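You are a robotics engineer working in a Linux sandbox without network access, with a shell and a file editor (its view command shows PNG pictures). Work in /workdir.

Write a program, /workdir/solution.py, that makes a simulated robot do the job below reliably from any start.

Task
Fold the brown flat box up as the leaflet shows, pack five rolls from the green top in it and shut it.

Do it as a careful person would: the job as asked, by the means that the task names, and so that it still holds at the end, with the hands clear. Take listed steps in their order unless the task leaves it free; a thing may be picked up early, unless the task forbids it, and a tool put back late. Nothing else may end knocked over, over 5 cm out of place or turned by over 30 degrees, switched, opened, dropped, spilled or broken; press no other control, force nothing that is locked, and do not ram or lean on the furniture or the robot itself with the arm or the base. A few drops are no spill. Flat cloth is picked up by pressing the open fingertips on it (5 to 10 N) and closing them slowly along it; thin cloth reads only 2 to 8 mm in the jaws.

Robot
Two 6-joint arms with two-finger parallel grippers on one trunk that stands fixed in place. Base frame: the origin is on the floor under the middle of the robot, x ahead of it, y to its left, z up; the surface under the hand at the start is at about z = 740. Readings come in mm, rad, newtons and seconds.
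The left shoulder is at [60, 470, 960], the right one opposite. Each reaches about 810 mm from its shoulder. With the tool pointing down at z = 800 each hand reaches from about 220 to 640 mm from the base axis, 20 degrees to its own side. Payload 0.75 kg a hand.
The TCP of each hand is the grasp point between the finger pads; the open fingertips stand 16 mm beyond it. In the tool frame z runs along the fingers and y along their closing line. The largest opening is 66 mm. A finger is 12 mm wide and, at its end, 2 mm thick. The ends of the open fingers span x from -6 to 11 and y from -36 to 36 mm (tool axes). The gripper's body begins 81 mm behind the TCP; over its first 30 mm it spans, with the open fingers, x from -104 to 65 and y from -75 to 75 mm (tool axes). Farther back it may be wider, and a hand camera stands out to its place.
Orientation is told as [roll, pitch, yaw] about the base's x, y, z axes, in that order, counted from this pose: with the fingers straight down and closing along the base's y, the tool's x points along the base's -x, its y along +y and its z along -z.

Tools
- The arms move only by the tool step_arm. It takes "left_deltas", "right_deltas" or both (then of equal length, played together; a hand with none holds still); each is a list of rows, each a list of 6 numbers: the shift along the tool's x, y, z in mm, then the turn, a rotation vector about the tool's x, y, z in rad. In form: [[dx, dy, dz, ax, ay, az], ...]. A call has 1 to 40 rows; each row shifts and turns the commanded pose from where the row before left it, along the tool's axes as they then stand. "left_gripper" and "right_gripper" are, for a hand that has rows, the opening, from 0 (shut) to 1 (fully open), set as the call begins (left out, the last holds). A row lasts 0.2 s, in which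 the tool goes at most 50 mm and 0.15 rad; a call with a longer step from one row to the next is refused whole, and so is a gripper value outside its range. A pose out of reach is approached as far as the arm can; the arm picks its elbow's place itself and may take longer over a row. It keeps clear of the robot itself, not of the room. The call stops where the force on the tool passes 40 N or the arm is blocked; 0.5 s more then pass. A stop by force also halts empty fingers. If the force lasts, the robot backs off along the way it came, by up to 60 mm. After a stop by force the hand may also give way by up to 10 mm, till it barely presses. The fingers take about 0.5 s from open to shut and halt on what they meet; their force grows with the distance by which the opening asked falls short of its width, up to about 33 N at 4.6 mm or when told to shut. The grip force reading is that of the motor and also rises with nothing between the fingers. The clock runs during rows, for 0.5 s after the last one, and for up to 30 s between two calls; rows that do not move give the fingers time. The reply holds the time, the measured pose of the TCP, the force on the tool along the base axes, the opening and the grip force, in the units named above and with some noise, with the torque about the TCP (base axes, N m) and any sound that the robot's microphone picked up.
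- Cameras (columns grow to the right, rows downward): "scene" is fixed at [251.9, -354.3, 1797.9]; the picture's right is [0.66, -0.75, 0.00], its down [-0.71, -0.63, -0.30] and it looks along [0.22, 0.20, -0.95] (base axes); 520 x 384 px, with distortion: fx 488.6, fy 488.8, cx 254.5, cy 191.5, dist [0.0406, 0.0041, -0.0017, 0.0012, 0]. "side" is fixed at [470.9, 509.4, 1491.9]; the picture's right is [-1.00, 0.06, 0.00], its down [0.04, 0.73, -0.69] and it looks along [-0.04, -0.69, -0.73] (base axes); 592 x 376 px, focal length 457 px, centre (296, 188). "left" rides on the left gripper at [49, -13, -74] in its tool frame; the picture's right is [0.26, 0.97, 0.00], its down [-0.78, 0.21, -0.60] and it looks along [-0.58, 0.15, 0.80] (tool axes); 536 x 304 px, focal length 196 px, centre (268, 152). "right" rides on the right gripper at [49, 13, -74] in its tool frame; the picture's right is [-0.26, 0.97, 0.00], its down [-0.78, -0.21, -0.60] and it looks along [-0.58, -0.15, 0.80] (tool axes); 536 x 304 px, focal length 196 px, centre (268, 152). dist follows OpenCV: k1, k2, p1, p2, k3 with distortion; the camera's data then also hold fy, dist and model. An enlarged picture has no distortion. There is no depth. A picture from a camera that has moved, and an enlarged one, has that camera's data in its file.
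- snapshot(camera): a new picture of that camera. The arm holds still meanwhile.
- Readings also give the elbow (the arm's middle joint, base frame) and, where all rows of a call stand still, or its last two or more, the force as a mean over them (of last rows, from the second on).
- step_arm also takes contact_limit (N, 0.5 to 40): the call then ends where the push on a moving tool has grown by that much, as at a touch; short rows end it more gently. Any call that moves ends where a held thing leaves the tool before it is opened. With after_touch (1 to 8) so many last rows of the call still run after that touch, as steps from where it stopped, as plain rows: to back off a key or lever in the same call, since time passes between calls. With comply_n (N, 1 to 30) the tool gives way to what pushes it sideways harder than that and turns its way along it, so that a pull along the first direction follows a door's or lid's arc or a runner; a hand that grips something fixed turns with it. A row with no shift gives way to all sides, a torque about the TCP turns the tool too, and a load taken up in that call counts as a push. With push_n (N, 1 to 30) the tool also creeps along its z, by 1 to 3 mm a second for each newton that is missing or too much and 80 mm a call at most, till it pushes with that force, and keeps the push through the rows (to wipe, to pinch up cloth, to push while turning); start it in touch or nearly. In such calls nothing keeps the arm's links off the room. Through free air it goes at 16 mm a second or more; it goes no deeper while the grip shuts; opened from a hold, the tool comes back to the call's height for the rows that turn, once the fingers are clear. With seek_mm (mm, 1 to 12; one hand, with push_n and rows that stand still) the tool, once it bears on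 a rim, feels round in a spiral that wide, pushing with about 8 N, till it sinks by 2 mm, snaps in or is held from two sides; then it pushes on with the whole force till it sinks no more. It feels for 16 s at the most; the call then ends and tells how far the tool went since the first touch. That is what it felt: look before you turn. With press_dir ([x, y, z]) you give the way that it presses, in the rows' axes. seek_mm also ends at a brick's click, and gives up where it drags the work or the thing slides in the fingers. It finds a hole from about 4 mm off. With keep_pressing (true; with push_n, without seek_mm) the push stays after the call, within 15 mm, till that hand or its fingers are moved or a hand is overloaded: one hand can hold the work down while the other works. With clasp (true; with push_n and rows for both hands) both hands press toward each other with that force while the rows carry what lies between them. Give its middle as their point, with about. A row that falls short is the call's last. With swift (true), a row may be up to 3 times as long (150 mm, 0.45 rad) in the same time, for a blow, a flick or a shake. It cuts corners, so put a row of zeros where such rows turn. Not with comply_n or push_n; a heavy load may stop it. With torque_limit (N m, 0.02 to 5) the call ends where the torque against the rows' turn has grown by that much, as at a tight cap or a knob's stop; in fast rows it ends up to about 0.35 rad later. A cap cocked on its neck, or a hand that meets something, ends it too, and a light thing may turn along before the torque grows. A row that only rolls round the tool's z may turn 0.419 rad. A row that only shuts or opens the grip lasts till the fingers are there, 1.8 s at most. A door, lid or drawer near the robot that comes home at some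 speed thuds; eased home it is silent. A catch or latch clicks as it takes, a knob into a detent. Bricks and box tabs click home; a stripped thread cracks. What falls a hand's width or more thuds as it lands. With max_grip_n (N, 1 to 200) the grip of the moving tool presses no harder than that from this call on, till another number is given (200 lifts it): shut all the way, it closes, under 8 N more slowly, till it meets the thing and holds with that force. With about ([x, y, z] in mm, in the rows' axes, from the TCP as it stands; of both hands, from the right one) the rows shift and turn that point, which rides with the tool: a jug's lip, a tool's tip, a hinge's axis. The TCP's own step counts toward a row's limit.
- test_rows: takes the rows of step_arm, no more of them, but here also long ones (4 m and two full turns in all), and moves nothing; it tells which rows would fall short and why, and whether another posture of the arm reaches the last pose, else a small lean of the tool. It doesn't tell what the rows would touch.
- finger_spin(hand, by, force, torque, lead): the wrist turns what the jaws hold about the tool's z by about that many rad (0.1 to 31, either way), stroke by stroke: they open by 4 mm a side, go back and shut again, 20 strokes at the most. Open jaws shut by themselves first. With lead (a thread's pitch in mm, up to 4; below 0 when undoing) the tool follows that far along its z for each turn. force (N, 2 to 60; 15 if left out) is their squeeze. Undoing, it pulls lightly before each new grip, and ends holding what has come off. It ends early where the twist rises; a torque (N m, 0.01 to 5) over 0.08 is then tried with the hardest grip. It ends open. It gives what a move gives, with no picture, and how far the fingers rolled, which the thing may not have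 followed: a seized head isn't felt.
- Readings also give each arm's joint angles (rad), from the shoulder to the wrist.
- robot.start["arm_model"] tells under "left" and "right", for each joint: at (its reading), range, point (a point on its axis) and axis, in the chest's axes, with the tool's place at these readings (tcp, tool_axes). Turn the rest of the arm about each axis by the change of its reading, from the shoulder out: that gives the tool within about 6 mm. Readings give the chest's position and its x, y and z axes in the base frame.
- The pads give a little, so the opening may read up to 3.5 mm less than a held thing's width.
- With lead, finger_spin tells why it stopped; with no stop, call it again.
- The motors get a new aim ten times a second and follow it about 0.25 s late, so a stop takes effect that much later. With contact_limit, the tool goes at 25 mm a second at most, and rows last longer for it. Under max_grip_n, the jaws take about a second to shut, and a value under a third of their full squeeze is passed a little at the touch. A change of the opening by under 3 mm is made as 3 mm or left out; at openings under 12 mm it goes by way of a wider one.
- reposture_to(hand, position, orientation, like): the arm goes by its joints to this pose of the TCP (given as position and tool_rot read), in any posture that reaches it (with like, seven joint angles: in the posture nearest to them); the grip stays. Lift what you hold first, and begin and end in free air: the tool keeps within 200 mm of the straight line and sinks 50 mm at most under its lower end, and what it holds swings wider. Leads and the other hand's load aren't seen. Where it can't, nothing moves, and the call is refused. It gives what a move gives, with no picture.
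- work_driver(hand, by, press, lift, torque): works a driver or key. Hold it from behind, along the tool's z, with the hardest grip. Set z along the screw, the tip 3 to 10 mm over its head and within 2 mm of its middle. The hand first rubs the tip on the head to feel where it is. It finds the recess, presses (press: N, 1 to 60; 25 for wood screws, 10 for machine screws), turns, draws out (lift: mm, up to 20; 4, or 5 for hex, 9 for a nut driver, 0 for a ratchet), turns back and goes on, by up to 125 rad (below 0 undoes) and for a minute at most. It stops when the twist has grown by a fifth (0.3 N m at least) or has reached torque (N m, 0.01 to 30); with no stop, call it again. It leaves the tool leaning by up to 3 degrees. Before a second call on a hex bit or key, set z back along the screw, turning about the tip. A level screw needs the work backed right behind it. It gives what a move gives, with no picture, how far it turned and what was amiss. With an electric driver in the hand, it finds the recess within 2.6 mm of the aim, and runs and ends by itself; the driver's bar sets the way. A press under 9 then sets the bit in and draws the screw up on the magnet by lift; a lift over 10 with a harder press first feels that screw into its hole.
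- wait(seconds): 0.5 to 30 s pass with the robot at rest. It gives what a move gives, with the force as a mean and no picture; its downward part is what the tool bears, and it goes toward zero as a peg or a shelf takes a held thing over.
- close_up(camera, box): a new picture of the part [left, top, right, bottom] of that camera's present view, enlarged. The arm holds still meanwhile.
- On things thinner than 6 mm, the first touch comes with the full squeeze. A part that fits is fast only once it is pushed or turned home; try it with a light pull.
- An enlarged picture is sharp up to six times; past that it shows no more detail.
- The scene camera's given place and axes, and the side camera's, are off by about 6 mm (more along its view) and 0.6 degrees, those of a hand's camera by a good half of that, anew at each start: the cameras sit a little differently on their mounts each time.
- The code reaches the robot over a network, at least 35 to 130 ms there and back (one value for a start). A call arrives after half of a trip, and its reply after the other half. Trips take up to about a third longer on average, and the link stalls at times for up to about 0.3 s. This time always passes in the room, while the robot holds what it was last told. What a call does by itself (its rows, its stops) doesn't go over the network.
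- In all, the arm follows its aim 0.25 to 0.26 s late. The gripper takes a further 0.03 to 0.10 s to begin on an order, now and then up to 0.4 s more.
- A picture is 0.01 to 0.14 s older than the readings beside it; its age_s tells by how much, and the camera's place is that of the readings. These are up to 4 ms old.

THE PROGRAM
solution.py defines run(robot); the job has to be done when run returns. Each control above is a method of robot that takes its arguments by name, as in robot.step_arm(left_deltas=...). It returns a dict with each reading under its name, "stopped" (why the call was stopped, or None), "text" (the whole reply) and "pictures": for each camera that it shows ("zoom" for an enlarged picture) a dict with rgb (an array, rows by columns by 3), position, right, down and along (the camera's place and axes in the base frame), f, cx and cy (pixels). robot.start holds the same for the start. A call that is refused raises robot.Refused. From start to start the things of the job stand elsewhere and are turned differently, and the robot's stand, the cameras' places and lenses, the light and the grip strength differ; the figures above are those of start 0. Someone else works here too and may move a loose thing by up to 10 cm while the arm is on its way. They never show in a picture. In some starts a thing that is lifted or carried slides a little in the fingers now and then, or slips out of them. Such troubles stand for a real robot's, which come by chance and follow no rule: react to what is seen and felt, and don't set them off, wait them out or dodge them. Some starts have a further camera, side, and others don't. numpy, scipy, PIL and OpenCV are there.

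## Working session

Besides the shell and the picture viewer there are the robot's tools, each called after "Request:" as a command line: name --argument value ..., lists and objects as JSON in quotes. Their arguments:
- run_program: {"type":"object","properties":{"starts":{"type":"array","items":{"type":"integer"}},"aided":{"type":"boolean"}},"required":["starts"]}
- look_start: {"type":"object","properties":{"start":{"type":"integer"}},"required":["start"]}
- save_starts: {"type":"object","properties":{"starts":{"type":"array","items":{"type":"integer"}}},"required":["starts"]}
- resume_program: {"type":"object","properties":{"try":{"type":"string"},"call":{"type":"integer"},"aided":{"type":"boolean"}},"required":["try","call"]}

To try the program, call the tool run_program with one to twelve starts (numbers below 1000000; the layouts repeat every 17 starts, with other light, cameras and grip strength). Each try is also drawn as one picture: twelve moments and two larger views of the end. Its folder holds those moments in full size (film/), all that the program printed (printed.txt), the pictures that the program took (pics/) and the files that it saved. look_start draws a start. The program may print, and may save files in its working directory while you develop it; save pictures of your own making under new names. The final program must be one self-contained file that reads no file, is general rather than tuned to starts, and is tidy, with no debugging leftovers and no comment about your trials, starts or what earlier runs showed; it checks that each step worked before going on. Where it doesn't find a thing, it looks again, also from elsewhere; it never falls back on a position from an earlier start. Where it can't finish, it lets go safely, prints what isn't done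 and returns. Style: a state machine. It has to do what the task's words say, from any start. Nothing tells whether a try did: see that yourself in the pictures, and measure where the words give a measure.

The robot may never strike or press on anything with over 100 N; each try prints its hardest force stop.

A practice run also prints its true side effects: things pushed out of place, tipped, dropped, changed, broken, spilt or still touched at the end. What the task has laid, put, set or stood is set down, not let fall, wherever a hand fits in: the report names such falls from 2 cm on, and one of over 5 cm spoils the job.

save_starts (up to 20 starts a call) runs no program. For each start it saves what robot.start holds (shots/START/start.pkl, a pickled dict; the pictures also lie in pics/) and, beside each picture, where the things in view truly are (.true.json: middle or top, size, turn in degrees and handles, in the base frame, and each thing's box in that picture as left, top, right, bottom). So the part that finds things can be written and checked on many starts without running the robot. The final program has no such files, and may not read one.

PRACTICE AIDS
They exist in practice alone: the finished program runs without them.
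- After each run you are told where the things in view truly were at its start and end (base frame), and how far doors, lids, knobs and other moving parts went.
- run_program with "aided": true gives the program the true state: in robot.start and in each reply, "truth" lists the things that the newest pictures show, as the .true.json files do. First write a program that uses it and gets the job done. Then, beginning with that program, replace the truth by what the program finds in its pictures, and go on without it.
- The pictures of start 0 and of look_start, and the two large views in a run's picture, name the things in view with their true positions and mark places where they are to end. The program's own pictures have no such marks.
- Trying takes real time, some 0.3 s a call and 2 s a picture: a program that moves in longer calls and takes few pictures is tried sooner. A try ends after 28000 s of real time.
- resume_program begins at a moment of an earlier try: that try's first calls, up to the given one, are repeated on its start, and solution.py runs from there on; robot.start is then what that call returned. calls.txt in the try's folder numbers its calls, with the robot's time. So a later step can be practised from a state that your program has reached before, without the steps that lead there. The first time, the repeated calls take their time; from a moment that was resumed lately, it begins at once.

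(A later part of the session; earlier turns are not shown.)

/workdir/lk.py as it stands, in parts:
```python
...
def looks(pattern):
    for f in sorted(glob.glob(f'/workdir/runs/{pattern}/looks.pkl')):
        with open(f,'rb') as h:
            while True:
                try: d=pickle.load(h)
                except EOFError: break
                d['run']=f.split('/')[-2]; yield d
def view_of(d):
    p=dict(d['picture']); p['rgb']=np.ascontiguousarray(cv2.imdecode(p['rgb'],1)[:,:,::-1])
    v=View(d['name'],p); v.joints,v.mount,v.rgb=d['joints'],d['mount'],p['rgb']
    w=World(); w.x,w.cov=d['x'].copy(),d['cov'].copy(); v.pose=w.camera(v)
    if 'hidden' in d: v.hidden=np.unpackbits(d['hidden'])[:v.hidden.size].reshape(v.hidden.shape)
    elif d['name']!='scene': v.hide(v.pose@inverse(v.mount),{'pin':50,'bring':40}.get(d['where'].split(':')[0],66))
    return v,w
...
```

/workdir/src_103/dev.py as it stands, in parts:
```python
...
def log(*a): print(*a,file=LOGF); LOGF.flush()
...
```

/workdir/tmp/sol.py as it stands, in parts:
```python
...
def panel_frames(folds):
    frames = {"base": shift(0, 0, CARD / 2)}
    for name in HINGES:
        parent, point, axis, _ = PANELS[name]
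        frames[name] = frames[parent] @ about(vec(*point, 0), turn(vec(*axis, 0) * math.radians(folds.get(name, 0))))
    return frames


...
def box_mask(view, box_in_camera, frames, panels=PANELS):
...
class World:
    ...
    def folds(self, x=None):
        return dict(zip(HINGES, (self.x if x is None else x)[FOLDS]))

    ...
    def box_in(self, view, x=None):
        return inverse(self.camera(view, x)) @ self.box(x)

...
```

```bash
cd /workdir && cat src/1_geometry.py src/dev.py; cat build.py lk.py tmp/t4.py sum.sh
```

```text
"""Folds a flat mailer box, packs five rolls into it and shuts it.

The box's frame has its origin under the middle of the base panel. Its x runs to the "far" side wall and its y to the
front wall. Folds are in degrees from flat, lengths in mm.
"""
import collections
import contextlib
import copy
import math
import re

import cv2
import numpy as np
from scipy.spatial.transform import Rotation


class Setback(Exception):
    """A step did not go as it should."""


# ---------------------------------------------------------------------------------------------------------- frames

DOWN = np.diag([-1.0, 1.0, -1.0])
EX, EY, EZ = np.eye(3)
TABLE_Z = 740.0


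def vec(*xs):
    return np.array(xs, float)


def unit(v):
    return np.asarray(v, float) / np.linalg.norm(v)


def sin(degrees):
    return math.sin(math.radians(degrees))


def cos(degrees):
    return math.cos(math.radians(degrees))


def xz(degrees):
    return vec(cos(degrees), 0, sin(degrees))


def bearing(v):
    return math.degrees(math.atan2(v[1], v[0]))


def turn(rotvec):
    return cv2.Rodrigues(np.asarray(rotvec, float))[0]


def turn_deg(axis, degrees):
    return turn(unit(axis) * math.radians(degrees))


def rotvec_of(rot):
    return Rotation.from_matrix(rot).as_rotvec()


def frame(rot=None, pos=None):
    t = np.eye(4)
    if rot is not None:
        t[:3, :3] = rot
    if pos is not None:
        t[:3, 3] = pos
    return t


def inverse(t):
    return frame(t[:3, :3].T, -t[:3, :3].T @ t[:3, 3])


def apply(t, points):
    return np.asarray(points, float) @ t[:3, :3].T + t[:3, 3]


def about(point, rot):
    point = np.asarray(point, float)
    return frame(rot, point - rot @ point)


def shift(*xyz):
    return frame(pos=vec(*xyz))


def nudge(x):
    return frame(turn(x[3:6]), x[:3])


def on_table(x, y, yaw=0.0):
    return frame(turn(EZ * yaw), vec(x, y, TABLE_Z))


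def between(a, b, t):
    return frame(a[:3, :3] @ turn(t * rotvec_of(a[:3, :3].T @ b[:3, :3])), a[:3, 3] + t * (b[:3, 3] - a[:3, 3]))


def apart(a, b):
    """Distance and angle between two poses."""
    d = inverse(a) @ b
    return np.linalg.norm(d[:3, 3]), math.degrees(np.linalg.norm(rotvec_of(d[:3, :3])))


def spaced(poses, step, twist):
    """The path through the poses, without the first, in steps of at most so many mm and rad."""
    out = []
    for a, b in zip(poses, poses[1:]):
        mm, degrees = apart(a, b)
        n = max(1, math.ceil(max(mm / step, math.radians(degrees) / twist) - 1e-6))
        out += [between(a, b, (i + 1) / n) for i in range(n)]
    return out


# ------------------------------------------------------------------------------------------------------------- box

CARD, HALF = 2.7, 1.35
WALL, RIM, LID = 52.9, 7.0, 153.8
FLAP_LENGTH = {"near side": 53.2, "far side": 53.2, "near wing": 44.7, "far wing": 44.7, "tuck": 45.1, "rim": 57.5}
ROLL_RADIUS, ROLL_HEIGHT, ROLLS = 27.0, 20.0, 5


def mirrored(half):
    return half + [(-x, y) for x, y in reversed(half)]


def make_panels():
    """For each panel of the flat blank: its parent, a point of its crease, the crease's axis and its outline."""
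    panels = {
        "base": (None, (0, 0), (1, 0), mirrored([(106.5, -81.6), (106.5, 81.6)])),
        "front": ("base", (0, 81.6), (1, 0), mirrored([(108.0, 81.6), (108.0, 134.5)])),
        "rim": ("front", (0, 134.5), (1, 0), mirrored([(103.8, 134.5), (103.8, 141.5)])),
        "inner": ("rim", (0, 141.5), (1, 0), mirrored([(103.6, 141.5), (100.9, 192.0)])),
        "back": ("base", (0, -81.6), (-1, 0), mirrored([(106.6, -134.4), (106.6, -81.6)])),
        "lid": ("back", (0, -134.4), (-1, 0), mirrored([(102.6, -288.4), (102.6, -134.4)])),
        "tuck": ("lid", (0, -288.2), (-1, 0), mirrored([(85.8, -333.3), (97.6, -288.2)])),
    }
    wall = [(106.5, -79.0), (159.7, -79.0), (159.7, 79.0), (106.5, 79.0)]
    ear = [(109.7, 78.2), (157.7, 78.2), (157.7, 118.2), (147.7, 137.9), (109.7, 137.9)]
    wing = [(102.2, -280.9), (146.9, -264.1), (146.9, -190.6), (138.1, -173.0), (129.2, -159.5), (120.2, -149.6),
            (111.3, -143.5), (102.2, -141.3)]
    for s, side in ((1, "far"), (-1, "near")):
        panels[side + " side"] = ("base", (s * 106.5, 0), (0, -s), [(s * x, y) for x, y in wall][::s])
        for e, end in ((1, "front"), (-1, "back")):
            outline = [(s * x, e * y) for x, y in ear][::s * e]
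            panels[f"{side} {end} ear"] = (side + " side", (0, e * 78.2), (e, 0), outline)
        panels[side + " wing"] = ("lid", (s * 102.2, 0), (0, -s), [(s * x, y) for x, y in wing][::s])
    return panels


PANELS = make_panels()
HINGES = [name for name in PANELS if name != "base"]
CORNERS = {name: np.array([(x, y, z) for z in (-CARD / 2, CARD / 2) for x, y in panel[3]])
           for name, panel in PANELS.items()}


def panel_frames(folds):
    frames = {"base": shift(0, 0, CARD / 2)}
    for name in HINGES:
        parent, point, axis, _ = PANELS[name]
        frames[name] = frames[parent] @ about(vec(*point, 0), turn(vec(*axis, 0) * math.radians(folds.get(name, 0))))
    return frames


def carried_by(hinges):
    """The panels that move with these hinges."""
    moving = set(hinges)
    for name in HINGES:
        if PANELS[name][0] in moving:
            moving.add(name)
    return moving


def crease_frame(name, along=0.0):
    """A frame on a crease of the flat blank: x points out over the flap, z up."""
    _, point, axis, _ = PANELS[name]
    a = vec(*axis, 0)
    return frame(np.column_stack([np.cross(EZ, a), -a, EZ]), vec(*point, CARD / 2) + np.abs(a) * along)


# ------------------------------------------------------------------------------------------------------------- arm

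UPPER, FORE, HAND, CROOK, SHOULDER_STOP = 305.9, 300.0, 199.7, 0.1974, 1.2217
SHOULDER = {"left": vec(60, 470, 960), "right": vec(60, -470, 960)}
OPEN = 66.0
TIP = vec(2.6, 0, 16.0)


def arm_frames(hand, q):
    """Frames of the six links; the last is the TCP."""
    s = 1.0 if hand == "right" else -1.0
    t1 = frame(turn(EZ * s * q[0]), SHOULDER[hand])
    t2 = t1 @ frame(turn(EY * q[1]))
    t3 = t2 @ shift(UPPER * math.sin(CROOK), 0, UPPER * math.cos(CROOK)) @ frame(turn(EY * q[2]))
    t4 = t3 @ shift(0, 0, FORE) @ frame(turn(EZ * s * q[3]))
    t5 = t4 @ frame(turn(EY * q[4]))
    t6 = t5 @ frame(turn(EZ * s * q[5])) @ shift(0, 0, HAND)
    return t1, t2, t3, t4, t5, t6


def wrist_from_shoulder(hand, tool):
    return tool[:3, 3] - HAND * tool[:3, 2] - SHOULDER[hand]


def joints_for(hand, tool, near=None):
    """Joint angles for a pose of the TCP, or None where it is out of reach."""
    s = 1.0 if hand == "right" else -1.0
    w = wrist_from_shoulder(hand, tool)
    d = np.linalg.norm(w)
    if not 60 < d < UPPER + FORE - 0.5:
        return None
    azimuth = math.atan2(w[1], w[0])
    lean = math.atan2(math.hypot(w[0], w[1]), w[2]) - math.acos((UPPER ** 2 + d * d - FORE ** 2) / (2 * UPPER * d))
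    bend = math.pi - math.acos((UPPER ** 2 + FORE ** 2 - d * d) / (2 * UPPER * FORE))
    r = (turn(EZ * azimuth) @ turn(EY * (lean + bend))).T @ tool[:3, :3]
    pitch = math.acos(np.clip(r[2, 2], -1, 1))
    options = []
    for k in (1, -1):
        roll = math.atan2(k * r[1, 2], k * r[0, 2])
        spin = math.atan2(k * r[2, 1], -k * r[2, 0])
        options.append(vec(s * azimuth, lean - CROOK, bend + CROOK, s * roll, k * pitch, s * spin))
    if near is None:
        return options[0]
    return min(options, key=lambda q: np.abs(q - near)[3:].sum())


def jacobian(hand, q):
    """Shift and turn of the TCP for each radian of each joint."""
    s = 1.0 if hand == "right" else -1.0
    links = arm_frames(hand, q)
    columns = []
    for link, axis in zip(links, (s * EZ, EY, EY, s * EZ, EY, s * EZ)):
        a = link[:3, :3] @ axis
        columns.append(np.concatenate([np.cross(a, links[-1][:3, 3] - link[:3, 3]), a]))
    return np.array(columns).T


def pointing(tip, toward=0.0, tilt=0.0, spin=0.0):
    """The tool with the middle of its fingertips at a point, tilted toward a bearing and spun round its own axis."""
    rot = turn_deg(EZ, toward) @ turn_deg(-EY, tilt) @ turn_deg(EZ, spin) @ DOWN
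    return frame(rot, np.asarray(tip, float) - rot @ TIP)


def spare_reach(hand, tool):
    """How much farther the arm could stretch at a pose."""
    w = wrist_from_shoulder(hand, tool)
    d = np.linalg.norm(w)
    short = min(max(math.acos(w[2] / d) - CROOK - SHOULDER_STOP, 0), 1)
    return UPPER * math.cos(short) + math.sqrt(FORE ** 2 - (UPPER * math.sin(short)) ** 2) - d


def is_handy(hand, tool):
    """Whether the arm reaches a pose with some room and with its wrist bent."""
    return spare_reach(hand, tool) > 12 and joints_for(hand, tool)[4] > 0.15


def within_reach(hand, tool, spare=14.0):
    """The pose, tilted about its fingertips as far as the arm needs to get there."""
    tip = apply(tool, TIP)
    axis = np.cross(tip - SHOULDER[hand], EZ)
    for tilt in range(0, 46):
        tilted = about(tip, turn_deg(axis, tilt)) @ tool
        if spare_reach(hand, tilted) > spare:
            return tilted
    return None
# ================= DEV HOOKS =================
import sys,pickle,base64,zlib,time,traceback,copy
np.set_printoptions(linewidth=200,suppress=True,precision=1)
SHORT={'right side':'near side','left side':'far side','right front ear':'near front ear','left front ear':'far front ear','right back ear':'near back ear','left back ear':'far back ear','front wall':'front','wall top':'rim','inner wall':'inner','back wall':'back','lid':'lid','lid flap':'tuck','right lid wing':'near wing','left lid wing':'far wing'}
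def truth(reply):
    out={}
    for t in reply.get('truth',None) or []:
        n=t['name']
        if n=='brown flat box': out['box']=(*t['centre'],(t['yaw']+360)%360-180,t['tilt'])
        elif 'now' in t and n.startswith('brown'): out[SHORT.get(n[15:],n[15:])]=t['now']
        elif n=='roll': out.setdefault('rolls',[]).append((*t['centre'],t.get('tilt',0)))
    return out
def brief(n): return ''.join(w[0] for w in n.split()).upper() if ' ' in n else n
LOGF=open('log.txt','w'); LOOKF=open('looks.pkl','wb'); MARKS={}; G={}
def log(*a): print(*a,file=LOGF); LOGF.flush()
def where():
    f=sys._getframe(2); names=[]
    while f and len(names)<2:
        n=f.f_code.co_name
        if n not in ('send','push','move','settle','set_width','travel','g','dev_send','look','observe','look_from','dev_see','wrapped','<lambda>','scene_view'): names.append(f'{n}:{f.f_lineno}')
        f=f.f_back
    return names[0]
def tline(tr):
    b=tr.get('box')
    return ' '.join(f'{brief(k)}={v:.0f}' for k,v in sorted(tr.items()) if k not in('box','rolls') and abs(v)>0.6)+(f' box {b[0]:.0f} {b[1]:.0f} {b[3]:.0f}'+(f' UP {b[2]:.0f} {b[4]}' if b[2]>742 or b[4]>1 else '') if b else '')
class Counted:
    def __init__(self,robot,n=0): self._r=robot; self.n=n; self.start=robot.start; self.Refused=robot.Refused; self.last=robot.start; self.picture=None
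    def __getattr__(self,k):
        f=getattr(self._r,k)
        def g(**kw):
            self.n+=1
            r=self.last=f(**kw)
            if 'left_ft_force' in r:
                if r['stopped']: log('   stop;',r['stopped'],'forces before',G.get('F'),'after',r['left_ft_force'],r['right_ft_force'])
                G['F']=r['left_ft_force'],r['right_ft_force']
            if k in('snapshot','close_up'): self.picture=list(r['pictures'].values())[0]
            if k=='step_arm':
                name='left' if 'left_deltas' in kw else 'right'; job=G['job']; hand=getattr(job,name)
                q=joints_for(name,pose_read(r,name),hand.aim); q=hand.q if q is None else q
                B=inverse(job.world.box()); T=B@job.world.tool(name,q); w=r[name+'_width']
                tip=apply(T,TIP); miss=tip-apply(B@hand.goal,TIP); F=B[:3,:3]@np.array(r[name+'_ft_force'])
                f0=lambda v:','.join(f'{x:.0f}' for x in v)
                extra=' '.join(f'[{kk[:60]}: {str(v)[:75]}]' for kk,v in r.items() if (kk not in self.start and kk!='truth' and 'joints allow' not in kk and 'mean force' not in kk and 'stops so far' not in kk and 'stopped in' not in kk) or (kk=='stopped' and v))
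                log(f"{self.n} {r['t']:.0f}s {where()} {name[0].upper()}{len(kw[name+'_deltas'])} tip {f0(tip)} miss {f0(miss)} w{w:.0f} g{r[name+'_grasp_force']:.0f} F{f0(F)} |",tline(truth(r)),extra)
            return r
        return g
_see=World.see
def dev_see(self,view,options=(),reach=12,earlier=()):
    R=G['robot']; tr=truth(R.last); before=dict(x=self.x.copy(),cov=self.cov.copy()); t0=time.time()
    ok=_see(self,view,options,reach,earlier); f=self.folds(); b=tr.get('box')
    p={k:(cv2.imencode('.png',np.ascontiguousarray(v[:,:,::-1]))[1] if k=='rgb' else v) for k,v in R.picture.items()}
    pickle.dump(dict(n=R.n,where=where(),name=view.name,picture=p,hidden=np.packbits(view.hidden),joints=view.joints,mount=getattr(view,'mount',None),options=list(options),reach=reach,earlier=len(earlier),truth=tr,ok=ok,after=self.x.copy(),**before),LOOKF); LOOKF.flush()
    errs=' '.join(f'{brief(k)}={f[k]:.0f}/{tr[k]:.0f}' for k in HINGES if k in tr and (abs(f[k]-tr[k])>3 or (options and k in options[0]))) if tr else ' '.join(f'{brief(k)}={v:.0f}' for k,v in f.items() if abs(v)>0.6)
    log(f"{R.n} SEE {view.name} {where()} {'ok' if ok else 'FAIL'} clash {outline_clash(view,self.box_in(view),panel_frames(f)):.2f} {time.time()-t0:.1f}s box",
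        f'{self.x[0]:.0f} {self.x[1]:.0f} {math.degrees(self.x[2]):.1f}', 'err',vec(self.x[0]-b[0],self.x[1]-b[1],math.degrees(self.x[2])-b[3]) if b else '',errs)
    if OPTS.get('truth')=='1' and tr:
        bad={k:tr[k] for k in HINGES if k in tr and abs(f[k]-tr[k])>5}
        if bad or not ok:
            self.x,self.cov=before['x'],before['cov']
            self.expect({k:tr[k] for k in HINGES if k in tr and (abs(tr[k]-self.fold(k))>2 or k in bad)},1.0)
            if b and not ok and view.name!='scene':
                for i,(v,s) in enumerate(((b[0],3),(b[1],3),(math.radians(b[3]),0.02))): self.reset(i,v,s)
            ok2=_see(self,view,(),reach); log('    truth used',list(bad),ok2); ok=ok2 or bool(b)
    return ok
World.see=dev_see
def snapshot_job(job):
    d={k:v for k,v in job.__dict__.items() if k not in('robot','world','left','right','scene','pinning')}
    hands={h.name:{k:v for k,v in h.__dict__.items() if k not in('robot','world','other')} for h in (job.left,job.right)}
    scene={k:v for k,v in job.scene.__dict__.items() if not(isinstance(v,np.ndarray) and v.size>100)}
    return copy.deepcopy(dict(job=d,hands=hands,world=job.world.__dict__,scene=scene,pinning=job.pinning.name if job.pinning else None))
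def restore_job(m,robot):
    job=Job.__new__(Job); job.__dict__.update(m['job']); job.robot=robot; job.world=World(); job.world.__dict__.update(m['world'])
    for n,d in m['hands'].items():
        h=Hand.__new__(Hand); h.__dict__.update(d); h.robot,h.world=robot,job.world; h.__dict__.setdefault("taken_at",None); setattr(job,n,h)
    job.left.other,job.right.other=job.right,job.left
    job.scene=View.__new__(View); job.scene.__dict__.update(m['scene']); job.pinning=getattr(job,m['pinning']) if m['pinning'] else None
    return job
def fingerprint(r):
    if 'right_position' in r: return np.array([*r['left_position'],*r['right_position'],r['t']])
    p=list(r['pictures'].values())[0]; return np.array([*p['position'],p['f'],p['cx'],p['cy'],p['rgb'].mean()])
def mismatch(m,r):
    if 'right_position' in r: return sum(np.abs(m['hands'][h]['reading'][:3,3]-r[h+'_position']).sum() for h in SHOULDER)
    return np.abs(m['print']-fingerprint(r)).sum()
def mark(label,state=None):
    key=f"{label}.{G['robot'].n}"; MARKS[key]=dict(snapshot_job(G['job']),call=G['robot'].n,state=state or label,print=fingerprint(G['robot'].last))
    pickle.dump(MARKS,open('marks.pkl','wb')); log('=== MARK',key,f"real {time.time()-G['t0']:.0f}")
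class Enough(Exception): pass
def wrap_state(name):
    f=getattr(Job,name)
    def wrapped(self):
        mark(name)
        if name==OPTS.get('stop'): raise Enough()
        try: return f(self)
        except (Setback,G['robot'].Refused) as e:
            log('!!! SETBACK',name,e,' <- '.join(f'{x.name}:{x.lineno}' for x in traceback.extract_tb(e.__traceback__)[:0:-1]))
            G['setbacks']=G.get('setbacks',0)+1
            if G['setbacks']>int(OPTS.get('setbacks',99)): raise Enough()
            raise
    setattr(Job,name,wrapped)
def shot(name,centre=(0,0,30),half=190):
    job=G['job']; job.scene_view(apply(job.world.box(),[np.array(centre)+half*vec(np.cos(a),np.sin(a),0) for a in np.arange(0,6.28,0.5)]))
    cv2.imwrite(name+'.png',G['robot'].picture['rgb'][:,:,::-1]); log('SHOT',name,tline(truth(G['robot'].last)),np.round(truth(G['robot'].last).get('rolls',[])).tolist())
real_run=run
def run(robot):
    G['t0']=time.time()
    for n in STEPS: wrap_state(n)
    if STATE and robot.start.get("t",1)>0:
        m=min(pickle.loads(zlib.decompress(base64.b64decode(STATE))),key=lambda m:mismatch(m,robot.start)); R=G['robot']=Counted(robot,m['call']); job=restore_job(m,R); state=OPTS.get('state',m['state'])
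    else:
        R=G['robot']=Counted(robot); job=Job(R); state='survey'
    G['job']=job; log('start keys',list(robot.start)[:5])
    try:
        if 'experiment' in globals(): experiment(job)
        else: real_run(R,job,state)
    except Enough: pass
    except Exception: log(traceback.format_exc()[-700:]); print(traceback.format_exc()[-300:])
    shot('end'); log('END real',round(time.time()-G['t0']),'offsets',*(np.degrees(job.world.x[s]) for s in JOINT_OFFSET.values()))
    print('calls',R.n,'setbacks',G.get('setbacks',0)); print(' '*2600)
#!/usr/bin/env python3
"""build.py final | dev [RUN@label] [K=V ...]"""
import sys,glob,pickle,base64,zlib,os
args=sys.argv[1:]
parts=[open(f).read().strip('\n') for f in sorted(glob.glob('/workdir/src/[0-9]_*.py'))]
src='\n\n\n'.join(parts)+'\n'
open('/workdir/tmp/sol.py','w').write(src)
if not args: sys.exit()
if args[0]=='dev':
    state=None; opts={}; ms=[]
    for a in args[1:]:
        if '=' in a: k,v=a.split('=',1); opts[k]=v
        elif '@' in a:
            run,label=a.split('@'); run,_,st=run.partition('/'); d=glob.glob(f'/workdir/runs/{int(run):03d}_'+(f'start{st}' if st else '*'))[0]
            marks=pickle.load(open(d+'/marks.pkl','rb'))
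            key=[k for k in marks if k==label] or [k for k in marks if k.startswith(label)]
            m=marks[key[0]]; print('resume',d.split('/')[-1],key[0],m['call'])
            ms.append(m); state=base64.b64encode(zlib.compress(pickle.dumps(ms))).decode()
    src+=f'\n\nSTATE={state!r}\nOPTS={opts!r}\n'+open('/workdir/src/dev.py').read()
    if 'extra' in opts: src+='\n\n'+open('/workdir/src/'+opts['extra']+'.py').read()
open('/workdir/solution.py','w').write(src)
"""offline access to recorded looks"""
import sys,glob,pickle,os
sys.path.insert(0,'/workdir/tmp')
from sol import *
np.set_printoptions(linewidth=200,suppress=True,precision=1)
def looks(pattern):
    for f in sorted(glob.glob(f'/workdir/runs/{pattern}/looks.pkl')):
        with open(f,'rb') as h:
            while True:
                try: d=pickle.load(h)
                except EOFError: break
                d['run']=f.split('/')[-2]; yield d
def view_of(d):
    p=dict(d['picture']); p['rgb']=np.ascontiguousarray(cv2.imdecode(p['rgb'],1)[:,:,::-1])
    v=View(d['name'],p); v.joints,v.mount,v.rgb=d['joints'],d['mount'],p['rgb']
    w=World(); w.x,w.cov=d['x'].copy(),d['cov'].copy(); v.pose=w.camera(v)
    if 'hidden' in d: v.hidden=np.unpackbits(d['hidden'])[:v.hidden.size].reshape(v.hidden.shape)
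    elif d['name']!='scene': v.hide(v.pose@inverse(v.mount),{'pin':50,'bring':40}.get(d['where'].split(':')[0],66))
    return v,w
def draw(v,w,gain=1.3,scale=1.5,colour=(0,0,255)):
    im=cv2.resize(np.clip(v.rgb[:,:,::-1]*gain,0,255).astype(np.uint8),None,fx=scale,fy=scale,interpolation=cv2.INTER_CUBIC)
    if w is not None:
        im[cv2.resize(v.hidden,im.shape[1::-1])>0,0]=150
        fr=panel_frames(w.folds()); B=w.box_in(v)
        for n in PANELS:
            for p in edges_in_view(v,n,B@fr[n])[1]: cv2.circle(im,tuple(int(c) for c in (p+0.5)*scale),1,colour,-1)
    return im
def sheet(ims,cols=2,name='/workdir/tmp/m.png'):
    h,w=ims[0].shape[:2]; ims=[cv2.resize(i,(w,h)) for i in ims]
    while len(ims)%cols: ims.append(np.zeros_like(ims[0]))
    cv2.imwrite(name,np.vstack([np.hstack(ims[i:i+cols]) for i in range(0,len(ims),cols)]))
if __name__=='__main__':
    ims=[]
    for a in sys.argv[1:]:
        run,ns=a.split(':')
        for d in looks(run.replace('/','_start')):
            if str(d['n']) in ns.split(','):
                v,w=view_of(d); w.x=d['after']; im=draw(v,None if os.environ.get('RAW') else w,float(os.environ.get('GAIN',1.3)),1.3); cv2.putText(im,f"{d['run']} {d['n']}",(5,15),0,0.5,(0,255,255)); ims.append(im)
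    sheet(ims,2 if len(ims)>1 else 1)
import sys,time; sys.path.insert(0,'/workdir')
from lk import *
pat=sys.argv[1]; mode=sys.argv[2] if len(sys.argv)>2 else 'bad'
n=bad=0; t0=time.time(); rms=[]; rat=[]
for d in looks(pat):
    if d['reach']!=12 or (len(sys.argv)>3 and sys.argv[3] not in d['where']): continue
    v,w=view_of(d); ok=w.see(v,d['options']) or w.see(v,d['options'],40); tr=d['truth']; f=w.folds()
    errs={k:(round(f[k]),round(tr[k])) for k in HINGES if k in tr and abs(f[k]-tr[k])>4 and (not d['options'] or k in d['options'][0])}
    n+=1; bad+=bool(errs) or not ok
    s=v,w.box_in(v),panel_frames(f)
    if ok:
        o=Outline(*s,2,PANELS); m=o.misfit(*s[1:]); e=edge_support(*s); rms.append((np.median(abs(m)),o.count)); rat.append((round(e[1]/e[0],2),d['run'],d['n'],d['where']))
    if mode=='all' or errs or not ok: print(d['run'],d['n'],d['where'],ok,f'sup {edge_support(*s).round()} clash {outline_clash(*s):.2f}',(w.x-d['after'])[:2],errs)
print(n,'looks',bad,'bad',round(time.time()-t0),'s; median misfit, count',np.mean(rms,0)*(100,1))
print(*sorted(rat)[-5:],np.median([r[0] for r in rat])*100,sep="\n")
#!/bin/bash
# sum.sh : setbacks and end of the newest batch
./v.sh "SETBACK|SHOT|Error|Trace" "FBE|NBE|NFE|FFE" 400 | sed -E 's/stopped in row ([0-9]+) \((left|right) hand\): the force[^;]*; the commanded pose is now the measured one/FORCE \2/; s/!!! SETBACK/!/; s/\[\[.*//' | cut -c1-170
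```

```bash
cd /workdir && sed -n 266,330p src/6_job.py; grep -E "SEE|SETBACK" runs/107_start186/log.txt | cut -c1-170 | head -30
```

```text
            else:
                raise Setback(f"the {name} does not stay in")

    def look_at_front(self):
        """Gives the folds of the front wall and of its lip, the rim with the inner wall."""
        across = Across(self.left, "front")
        self.look_from(self.left, across.outer(vec(75, 0, 120), -5) @ shift(45, 0, 0), FRONT_OPTIONS)
        return max(self.world.fold("front"), 0), max(self.world.fold("rim") + self.world.fold("inner"), 0)

    def lift_front(self, front, lip):
        """Goes under the raised lip and carries the front wall upright."""
        hand = self.left
        across = Across(hand, "front")

        def outer(point):
            return across.outer(point, -35)

        depth = min((lip_point(front, lip, 57.5)[2] - 2) / sin(50), 32)
        path = [lip_point(front + b, l, 57.5) - depth * xz(max(front + b + l, 50)) for b, l in ((0, lip), (0, 35), (5, 50))]
        hand.travel(outer(path[0] + vec(45, 0, 25)), OPEN)
        hand.move([outer(path[0] + vec(20, 0, 1)), outer(path[0] + vec(4, 0, 0))], step=10, settle=1)
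        rise = ((10, 45, 20), (20, 42, 14), (35, 38, 14), (50, 36, 14), (65, 36, 14), (80, 36, 14), (94, 36, 14))
        path += [lip_point(*stage) for stage in rise if stage[0] > front + 5]
        hand.push([outer(point) for point in path], step=5)
        back = lip_point(70, 30, 14), lip_point(50, 25, 14), lip_point(45, 22, 14, 25), lip_point(45, 22, 70, 45)
        hand.push([outer(point) for point in back], step=10)
        self.world.expect(front_folds(40, 24), 10)
        self.world.expect({name: self.world.fold(name) - 5 for name in ("near side", "far side")}, 6)

    def hold_side(self, name, press=0):
        """Takes a side wall in the right hand's jaws and holds it a little past upright."""
        hand, box = self.right, self.world.box()
        hand.travel(side_pose(box, name, 30, 90, 9, 45), 48, above=90)
        hand.move([side_pose(box, name, 30, 90, 9)], step=15, settle=1)
        hand.push([side_pose(box, name, 30, 90, 4)] + [side_pose(box, name, 30, 94)] * 2, 0)
        if press:
            hand.push([side_pose(box, name, 29.5, 94)], step=0.2, press=press)

    def let_side_go(self, name):
        hand, box = self.right, self.world.box()
        hand.push([side_pose(box, name, 30, 92)])
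        hand.set_width(30, rows=1)
        hand.move([side_pose(box, name, 30, 90, 0, 50)])

    def roll_lip_over(self):
        """Pushes the front wall up against the ears, turns its lip inward and sets the sides upright."""
        hand = self.left
        across, lip = Across(hand, "front", -35, -10), self.world.fold("rim") + self.world.fold("inner")

        def pose(point, roll, width):
            return across.inner(point + 3 * xz(roll), roll, width)

        def fold_to(stages, width):
            hand.push([pose(lip_point(b, l, 33), roll, width) for b, l, roll in stages], width,
                      step=4, settle=1, tolerance=2)

        hand.travel(pose(vec(140, 0, 45), -42, 4), 4, above=150)
        self.unpin()
        self.hold_side("near side", press=7)
        if lip < 60:
            hand.move([pose(vec(122, 0, 22), -42, 4)], step=15, settle=1)
            hand.push([pose(vec(90, 0, 24), -42, 4), pose(lip_point(30, lip, 33), -42, 4)], step=6)
            fold_to(((45, lip, -44), (65, max(lip, 25), -42), (85, max(lip, 30), -36)), 4)
            fold_to(((92, max(lip, 40), -32), (92, 60, -30)), 50)
            fold_to(((92, 82, -28),), 50)
3 SEE scene locate:1268 ok clash 0.01 0.1s box 519 -297 -9.3 err [ 3.3  1.1 -0.3] 
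5 SEE right calibrate:1292 ok clash 0.03 0.1s box 523 -297 -9.2 err [ 7.3  1.  -0.2] 
7 SEE right calibrate:1292 ok clash 0.05 0.1s box 524 -296 -9.3 err [ 7.7  2.3 -0.3] 
9 SEE right calibrate:1292 FAIL clash 0.15 0.0s box 524 -296 -9.3 err [ 7.7  2.3 -0.3] 
9 SEE right calibrate:1292 FAIL clash 0.15 0.0s box 524 -296 -9.3 err [ 7.7  2.3 -0.3] 
!!! SETBACK survey the box does not look as expected observe:1275 <- look_from:1283 <- calibrate:1292 <- survey:1753
13 SEE scene locate:1268 ok clash 0.01 0.1s box 523 -295 -9.3 err [ 7.2  2.7 -0.3] 
14 SEE scene locate:1268 ok clash 0.01 0.1s box 523 -295 -9.2 err [ 6.7  3.  -0.2] 
16 SEE right calibrate:1292 ok clash 0.03 0.1s box 523 -295 -9.2 err [ 7.2  2.9 -0.2] 
18 SEE right calibrate:1292 ok clash 0.04 0.1s box 523 -295 -9.2 err [ 7.3  3.  -0.2] 
20 SEE right calibrate:1292 FAIL clash 0.22 0.0s box 523 -295 -9.2 err [ 7.3  3.  -0.2] 
20 SEE right calibrate:1292 FAIL clash 0.22 0.0s box 523 -295 -9.2 err [ 7.3  3.  -0.2] 
!!! SETBACK survey the box does not look as expected observe:1275 <- look_from:1283 <- calibrate:1292 <- survey:1753
24 SEE scene locate:1268 ok clash 0.01 0.1s box 523 -295 -9.2 err [ 7.1  3.  -0.2] 
25 SEE scene locate:1268 ok clash 0.01 0.1s box 523 -295 -9.2 err [ 7.   3.3 -0.2] 
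27 SEE right calibrate:1292 ok clash 0.03 0.1s box 523 -295 -9.2 err [ 7.2  3.2 -0.2] 
29 SEE right calibrate:1292 ok clash 0.04 0.1s box 523 -295 -9.2 err [ 7.3  3.2 -0.2] 
31 SEE right calibrate:1292 FAIL clash 0.13 0.0s box 523 -295 -9.2 err [ 7.3  3.2 -0.2] 
31 SEE right calibrate:1292 FAIL clash 0.13 0.0s box 523 -295 -9.2 err [ 7.3  3.2 -0.2] 
!!! SETBACK survey the box does not look as expected observe:1275 <- look_from:1283 <- calibrate:1292 <- survey:1753
35 SEE scene locate:1268 ok clash 0.01 0.2s box 523 -295 -9.2 err [ 7.2  3.2 -0.2] 
36 SEE scene locate:1268 ok clash 0.01 0.1s box 523 -295 -9.1 err [ 7.1  3.5 -0.1] 
38 SEE right calibrate:1292 ok clash 0.03 0.1s box 523 -295 -9.1 err [ 7.1  3.3 -0.1] 
40 SEE right calibrate:1292 ok clash 0.04 0.1s box 523 -295 -9.1 err [ 7.   3.3 -0.1] 
42 SEE right calibrate:1292 FAIL clash 0.15 0.0s box 523 -295 -9.1 err [ 7.   3.3 -0.1] 
42 SEE right calibrate:1292 FAIL clash 0.15 0.0s box 523 -295 -9.1 err [ 7.   3.3 -0.1] 
!!! SETBACK survey the box does not look as expected observe:1275 <- look_from:1283 <- calibrate:1292 <- survey:1753
46 SEE scene locate:1268 ok clash 0.01 0.1s box 523 -295 -9.1 err [ 6.9  3.2 -0.1] 
47 SEE scene locate:1268 ok clash 0.01 0.1s box 523 -295 -9.1 err [ 6.8  3.4 -0.1] 
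49 SEE right calibrate:1292 ok clash 0.03 0.1s box 523 -295 -9.1 err [ 6.9  3.5 -0.1] 
```

```bash
cd /workdir && python3 lk.py 107/186:5,7,9,20
```

```text
(no output)
```

View /workdir/tmp/m.png

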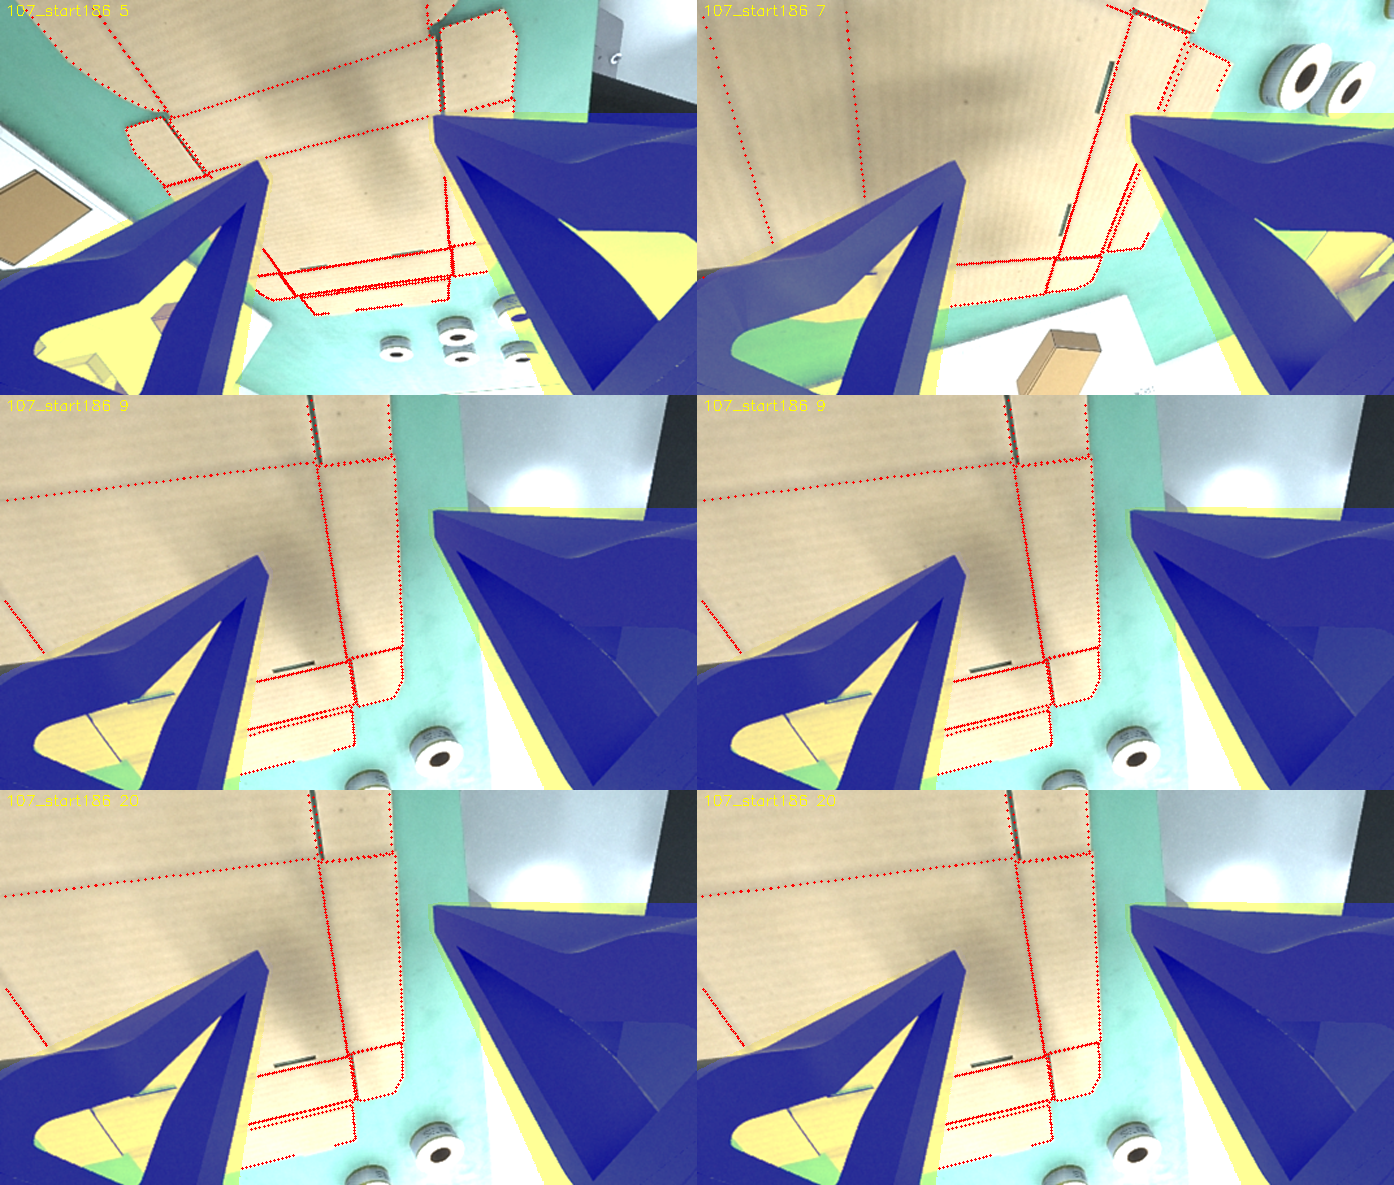

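```bash
cd /workdir && cat > tmp/col.py <<'E'
import sys; sys.path.insert(0,'/workdir')
from lk import *
import collections
for pat in sys.argv[1:]:
  acc=collections.defaultdict(list)
  for d in looks(pat):
    if d['reach']!=12 or d['n']>200: continue
    v,w=view_of(d); w.x=d['after']
    m=box_mask(v,w.box_in(v),panel_frames(w.folds())); k=np.ones((7,7),np.uint8)
    inner=(cv2.erode(m,k)>0)&(v.hidden==0); ring=(cv2.dilate(m,np.ones((17,17),np.uint8))>cv2.dilate(m,k))&(v.hidden==0)
    s=cv2.GaussianBlur(v.rgb.astype(np.float32),(0,0),0.8)+4
    red,blue=np.log(s[...,0]/s[...,1]),np.log(s[...,2]/s[...,1])
    acc[d['run'],d['name']].append([np.median(x[m_]) for m_ in (inner,ring) for x in (red,blue,s[...,1]/100)])
  for k,a in acc.items():
    a=np.array(a); print(*k,len(a),'card r %.2f b %.2f L %.2f | green r %.2f b %.2f L %.2f'%tuple(np.nanmedian(a,0)),'min drop %.2f'%np.nanmin(a[:,0]-a[:,1]-a[:,3]+a[:,4]))
E
python3 tmp/col.py '107*' '105*' 2>/dev/null
```

```text
107_start170 scene 1 card r 0.16 b -0.24 L 1.72 | green r -0.27 b -0.12 L 1.68 min drop 0.54
107_start170 right 22 card r 0.14 b -0.22 L 1.84 | green r -0.29 b -0.12 L 1.81 min drop 0.51
107_start170 left 3 card r 0.16 b -0.22 L 2.00 | green r -0.30 b -0.13 L 1.78 min drop 0.54
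107_start172 scene 1 card r 0.19 b -0.25 L 1.60 | green r -0.25 b -0.14 L 1.55 min drop 0.55
107_start172 right 22 card r 0.17 b -0.27 L 1.51 | green r -0.31 b -0.15 L 1.42 min drop 0.57
107_start172 left 3 card r 0.19 b -0.25 L 1.55 | green r -0.29 b -0.16 L 1.43 min drop 0.56
107_start173 scene 1 card r 0.20 b -0.33 L 1.36 | green r -0.25 b -0.20 L 1.21 min drop 0.57
107_start173 right 22 card r 0.15 b -0.27 L 1.76 | green r -0.30 b -0.15 L 1.66 min drop 0.37
107_start173 left 3 card r 0.15 b -0.28 L 1.57 | green r -0.34 b -0.18 L 1.41 min drop 0.58
107_start175 scene 2 card r 0.15 b -0.25 L 1.38 | green r -0.31 b -0.13 L 1.33 min drop 0.56
107_start175 right 16 card r 0.17 b -0.23 L 1.61 | green r -0.27 b -0.12 L 1.52 min drop 0.52
107_start175 left 3 card r 0.19 b -0.26 L 1.40 | green r -0.30 b -0.16 L 1.30 min drop 0.59
107_start176 scene 1 card r 0.19 b -0.27 L 1.23 | green r -0.25 b -0.14 L 1.10 min drop 0.57
107_start176 right 25 card r 0.16 b -0.26 L 1.42 | green r -0.31 b -0.14 L 1.37 min drop 0.48
107_start176 left 3 card r 0.18 b -0.27 L 1.72 | green r -0.30 b -0.18 L 1.56 min drop 0.57
107_start178 scene 2 card r 0.13 b -0.24 L 1.59 | green r -0.32 b -0.13 L 1.46 min drop 0.57
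107_start178 right 21 card r 0.13 b -0.24 L 1.59 | green r -0.32 b -0.13 L 1.54 min drop 0.40
107_start178 left 3 card r 0.10 b -0.22 L 1.83 | green r -0.38 b -0.13 L 1.59 min drop 0.57
107_start181 scene 2 card r 0.20 b -0.37 L 1.27 | green r -0.27 b -0.25 L 1.11 min drop 0.58
107_start181 right 16 card r 0.19 b -0.36 L 1.31 | green r -0.30 b -0.27 L 1.10 min drop 0.57
107_start181 left 3 card r 0.19 b -0.34 L 1.37 | green r -0.30 b -0.25 L 1.24 min drop 0.58
107_start182 scene 2 card r 0.16 b -0.27 L 1.65 | green r -0.30 b -0.16 L 1.52 min drop 0.56
107_start182 right 23 card r 0.19 b -0.29 L 1.55 | green r -0.24 b -0.16 L 1.60 min drop 0.52
107_start182 left 3 card r 0.16 b -0.29 L 1.57 | green r -0.32 b -0.20 L 1.50 min drop 0.57
107_start183 scene 2 card r 0.20 b -0.33 L 1.34 | green r -0.29 b -0.22 L 1.23 min drop 0.59
107_start183 right 23 card r 0.17 b -0.33 L 1.29 | green r -0.28 b -0.21 L 1.25 min drop 0.56
107_start183 left 3 card r 0.19 b -0.38 L 1.47 | green r -0.29 b -0.27 L 1.37 min drop 0.58
107_start186 scene 11 card r 0.09 b -0.22 L 1.61 | green r -0.38 b -0.12 L 1.54 min drop 0.56
107_start186 right 18 card r 0.07 b -0.18 L 1.60 | green r -0.37 b -0.06 L 1.83 min drop 0.54
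105_start1 scene 2 card r 0.22 b -0.30 L 1.41 | green r -0.23 b -0.19 L 1.25 min drop 0.57
105_start1 right 20 card r 0.18 b -0.29 L 1.45 | green r -0.28 b -0.17 L 1.42 min drop 0.44
105_start1 left 3 card r 0.22 b -0.33 L 1.35 | green r -0.27 b -0.23 L 1.20 min drop 0.59
105_start10 scene 1 card r 0.18 b -0.28 L 1.35 | green r -0.26 b -0.16 L 1.32 min drop 0.57
105_start10 right 25 card r 0.20 b -0.29 L 1.35 | green r -0.25 b -0.18 L 1.28 min drop 0.55
105_start10 left 3 card r 0.18 b -0.28 L 1.73 | green r -0.30 b -0.19 L 1.58 min drop 0.57
105_start11 scene 2 card r 0.20 b -0.31 L 1.18 | green r -0.28 b -0.20 L 1.05 min drop 0.58
105_start11 right 15 card r 0.17 b -0.27 L 1.42 | green r -0.32 b -0.18 L 1.22 min drop 0.57
105_start11 left 3 card r 0.16 b -0.26 L 1.34 | green r -0.33 b -0.15 L 1.23 min drop 0.59
105_start14 scene 1 card r 0.18 b -0.24 L 1.24 | green r -0.29 b -0.13 L 1.19 min drop 0.59
105_start14 right 24 card r 0.16 b -0.25 L 1.34 | green r -0.31 b -0.13 L 1.27 min drop 0.55
105_start14 left 3 card r 0.17 b -0.24 L 1.41 | green r -0.33 b -0.14 L 1.28 min drop 0.60
105_start15 scene 1 card r 0.21 b -0.30 L 1.23 | green r -0.24 b -0.19 L 1.14 min drop 0.57
105_start15 right 25 card r 0.17 b -0.27 L 1.49 | green r -0.27 b -0.14 L 1.52 min drop 0.54
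105_start15 left 3 card r 0.18 b -0.28 L 1.46 | green r -0.31 b -0.17 L 1.39 min drop 0.59
105_start6 scene 1 card r 0.24 b -0.31 L 1.08 | green r -0.23 b -0.19 L 0.98 min drop 0.59
105_start6 right 25 card r 0.24 b -0.33 L 1.13 | green r -0.22 b -0.21 L 1.09 min drop 0.48
105_start6 left 3 card r 0.16 b -0.27 L 1.45 | green r -0.33 b -0.18 L 1.27 min drop 0.58
105_start7 scene 5 card r 0.19 b -0.28 L 1.65 | green r -0.23 b -0.16 L 1.57 min drop 0.53
105_start7 right 27 card r 0.17 b -0.27 L 1.49 | green r -0.28 b -0.16 L 1.43 min drop 0.40
105_start7 left 3 card r 0.18 b -0.27 L 1.66 | green r -0.30 b -0.17 L 1.48 min drop 0.56
105_start9 scene 2 card r 0.22 b -0.31 L 1.35 | green r -0.23 b -0.19 L 1.27 min drop 0.57
105_start9 right 22 card r 0.17 b -0.28 L 1.47 | green r -0.28 b -0.17 L 1.41 min drop 0.55
105_start9 left 3 card r 0.15 b -0.29 L 1.46 | green r -0.34 b -0.19 L 1.27 min drop 0.59
```

Request:
save_starts --starts '[201,202,203,204,205,206,207,208,209,210,211,212,213,214,215,216,217,218,219,220]'

```text
shots/201: start.pkl, pics/000_scene.true.json, pics/000_right.true.json, pics/000_left.true.json, pics/000_side.true.json
shots/202: start.pkl, pics/000_scene.true.json, pics/000_right.true.json, pics/000_left.true.json, pics/000_side.true.json
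shots/203: start.pkl, pics/000_scene.true.json, pics/000_right.true.json, pics/000_left.true.json, pics/000_side.true.json
shots/204: start.pkl, pics/000_scene.true.json, pics/000_right.true.json, pics/000_left.true.json, pics/000_side.true.json
shots/205: start.pkl, pics/000_scene.true.json, pics/000_right.true.json, pics/000_left.true.json, pics/000_side.true.json
shots/206: start.pkl, pics/000_scene.true.json, pics/000_right.true.json, pics/000_left.true.json, pics/000_side.true.json
shots/207: start.pkl, pics/000_scene.true.json, pics/000_right.true.json, pics/000_left.true.json, pics/000_side.true.json
shots/208: start.pkl, pics/000_scene.true.json, pics/000_right.true.json, pics/000_left.true.json, pics/000_side.true.json
shots/209: start.pkl, pics/000_scene.true.json, pics/000_right.true.json, pics/000_left.true.json, pics/000_side.true.json
shots/210: start.pkl, pics/000_scene.true.json, pics/000_right.true.json, pics/000_left.true.json, pics/000_side.true.json
shots/211: start.pkl, pics/000_scene.true.json, pics/000_right.true.json, pics/000_left.true.json, pics/000_side.true.json
shots/212: start.pkl, pics/000_scene.true.json, pics/000_right.true.json, pics/000_left.true.json, pics/000_side.true.json
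shots/213: start.pkl, pics/000_scene.true.json, pics/000_right.true.json, pics/000_left.true.json, pics/000_side.true.json
shots/214: start.pkl, pics/000_scene.true.json, pics/000_right.true.json, pics/000_left.true.json, pics/000_side.true.json
shots/215: start.pkl, pics/000_scene.true.json, pics/000_right.true.json, pics/000_left.true.json, pics/000_side.true.json
shots/216: start.pkl, pics/000_scene.true.json, pics/000_right.true.json, pics/000_left.true.json, pics/000_side.true.json
shots/217: start.pkl, pics/000_scene.true.json, pics/000_right.true.json, pics/000_left.true.json, pics/000_side.true.json
shots/218: start.pkl, pics/000_scene.true.json, pics/000_right.true.json, pics/000_left.true.json, pics/000_side.true.json
shots/219: start.pkl, pics/000_scene.true.json, pics/000_right.true.json, pics/000_left.true.json, pics/000_side.true.json
shots/220: start.pkl, pics/000_scene.true.json, pics/000_right.true.json, pics/000_left.true.json, pics/000_side.true.json
```

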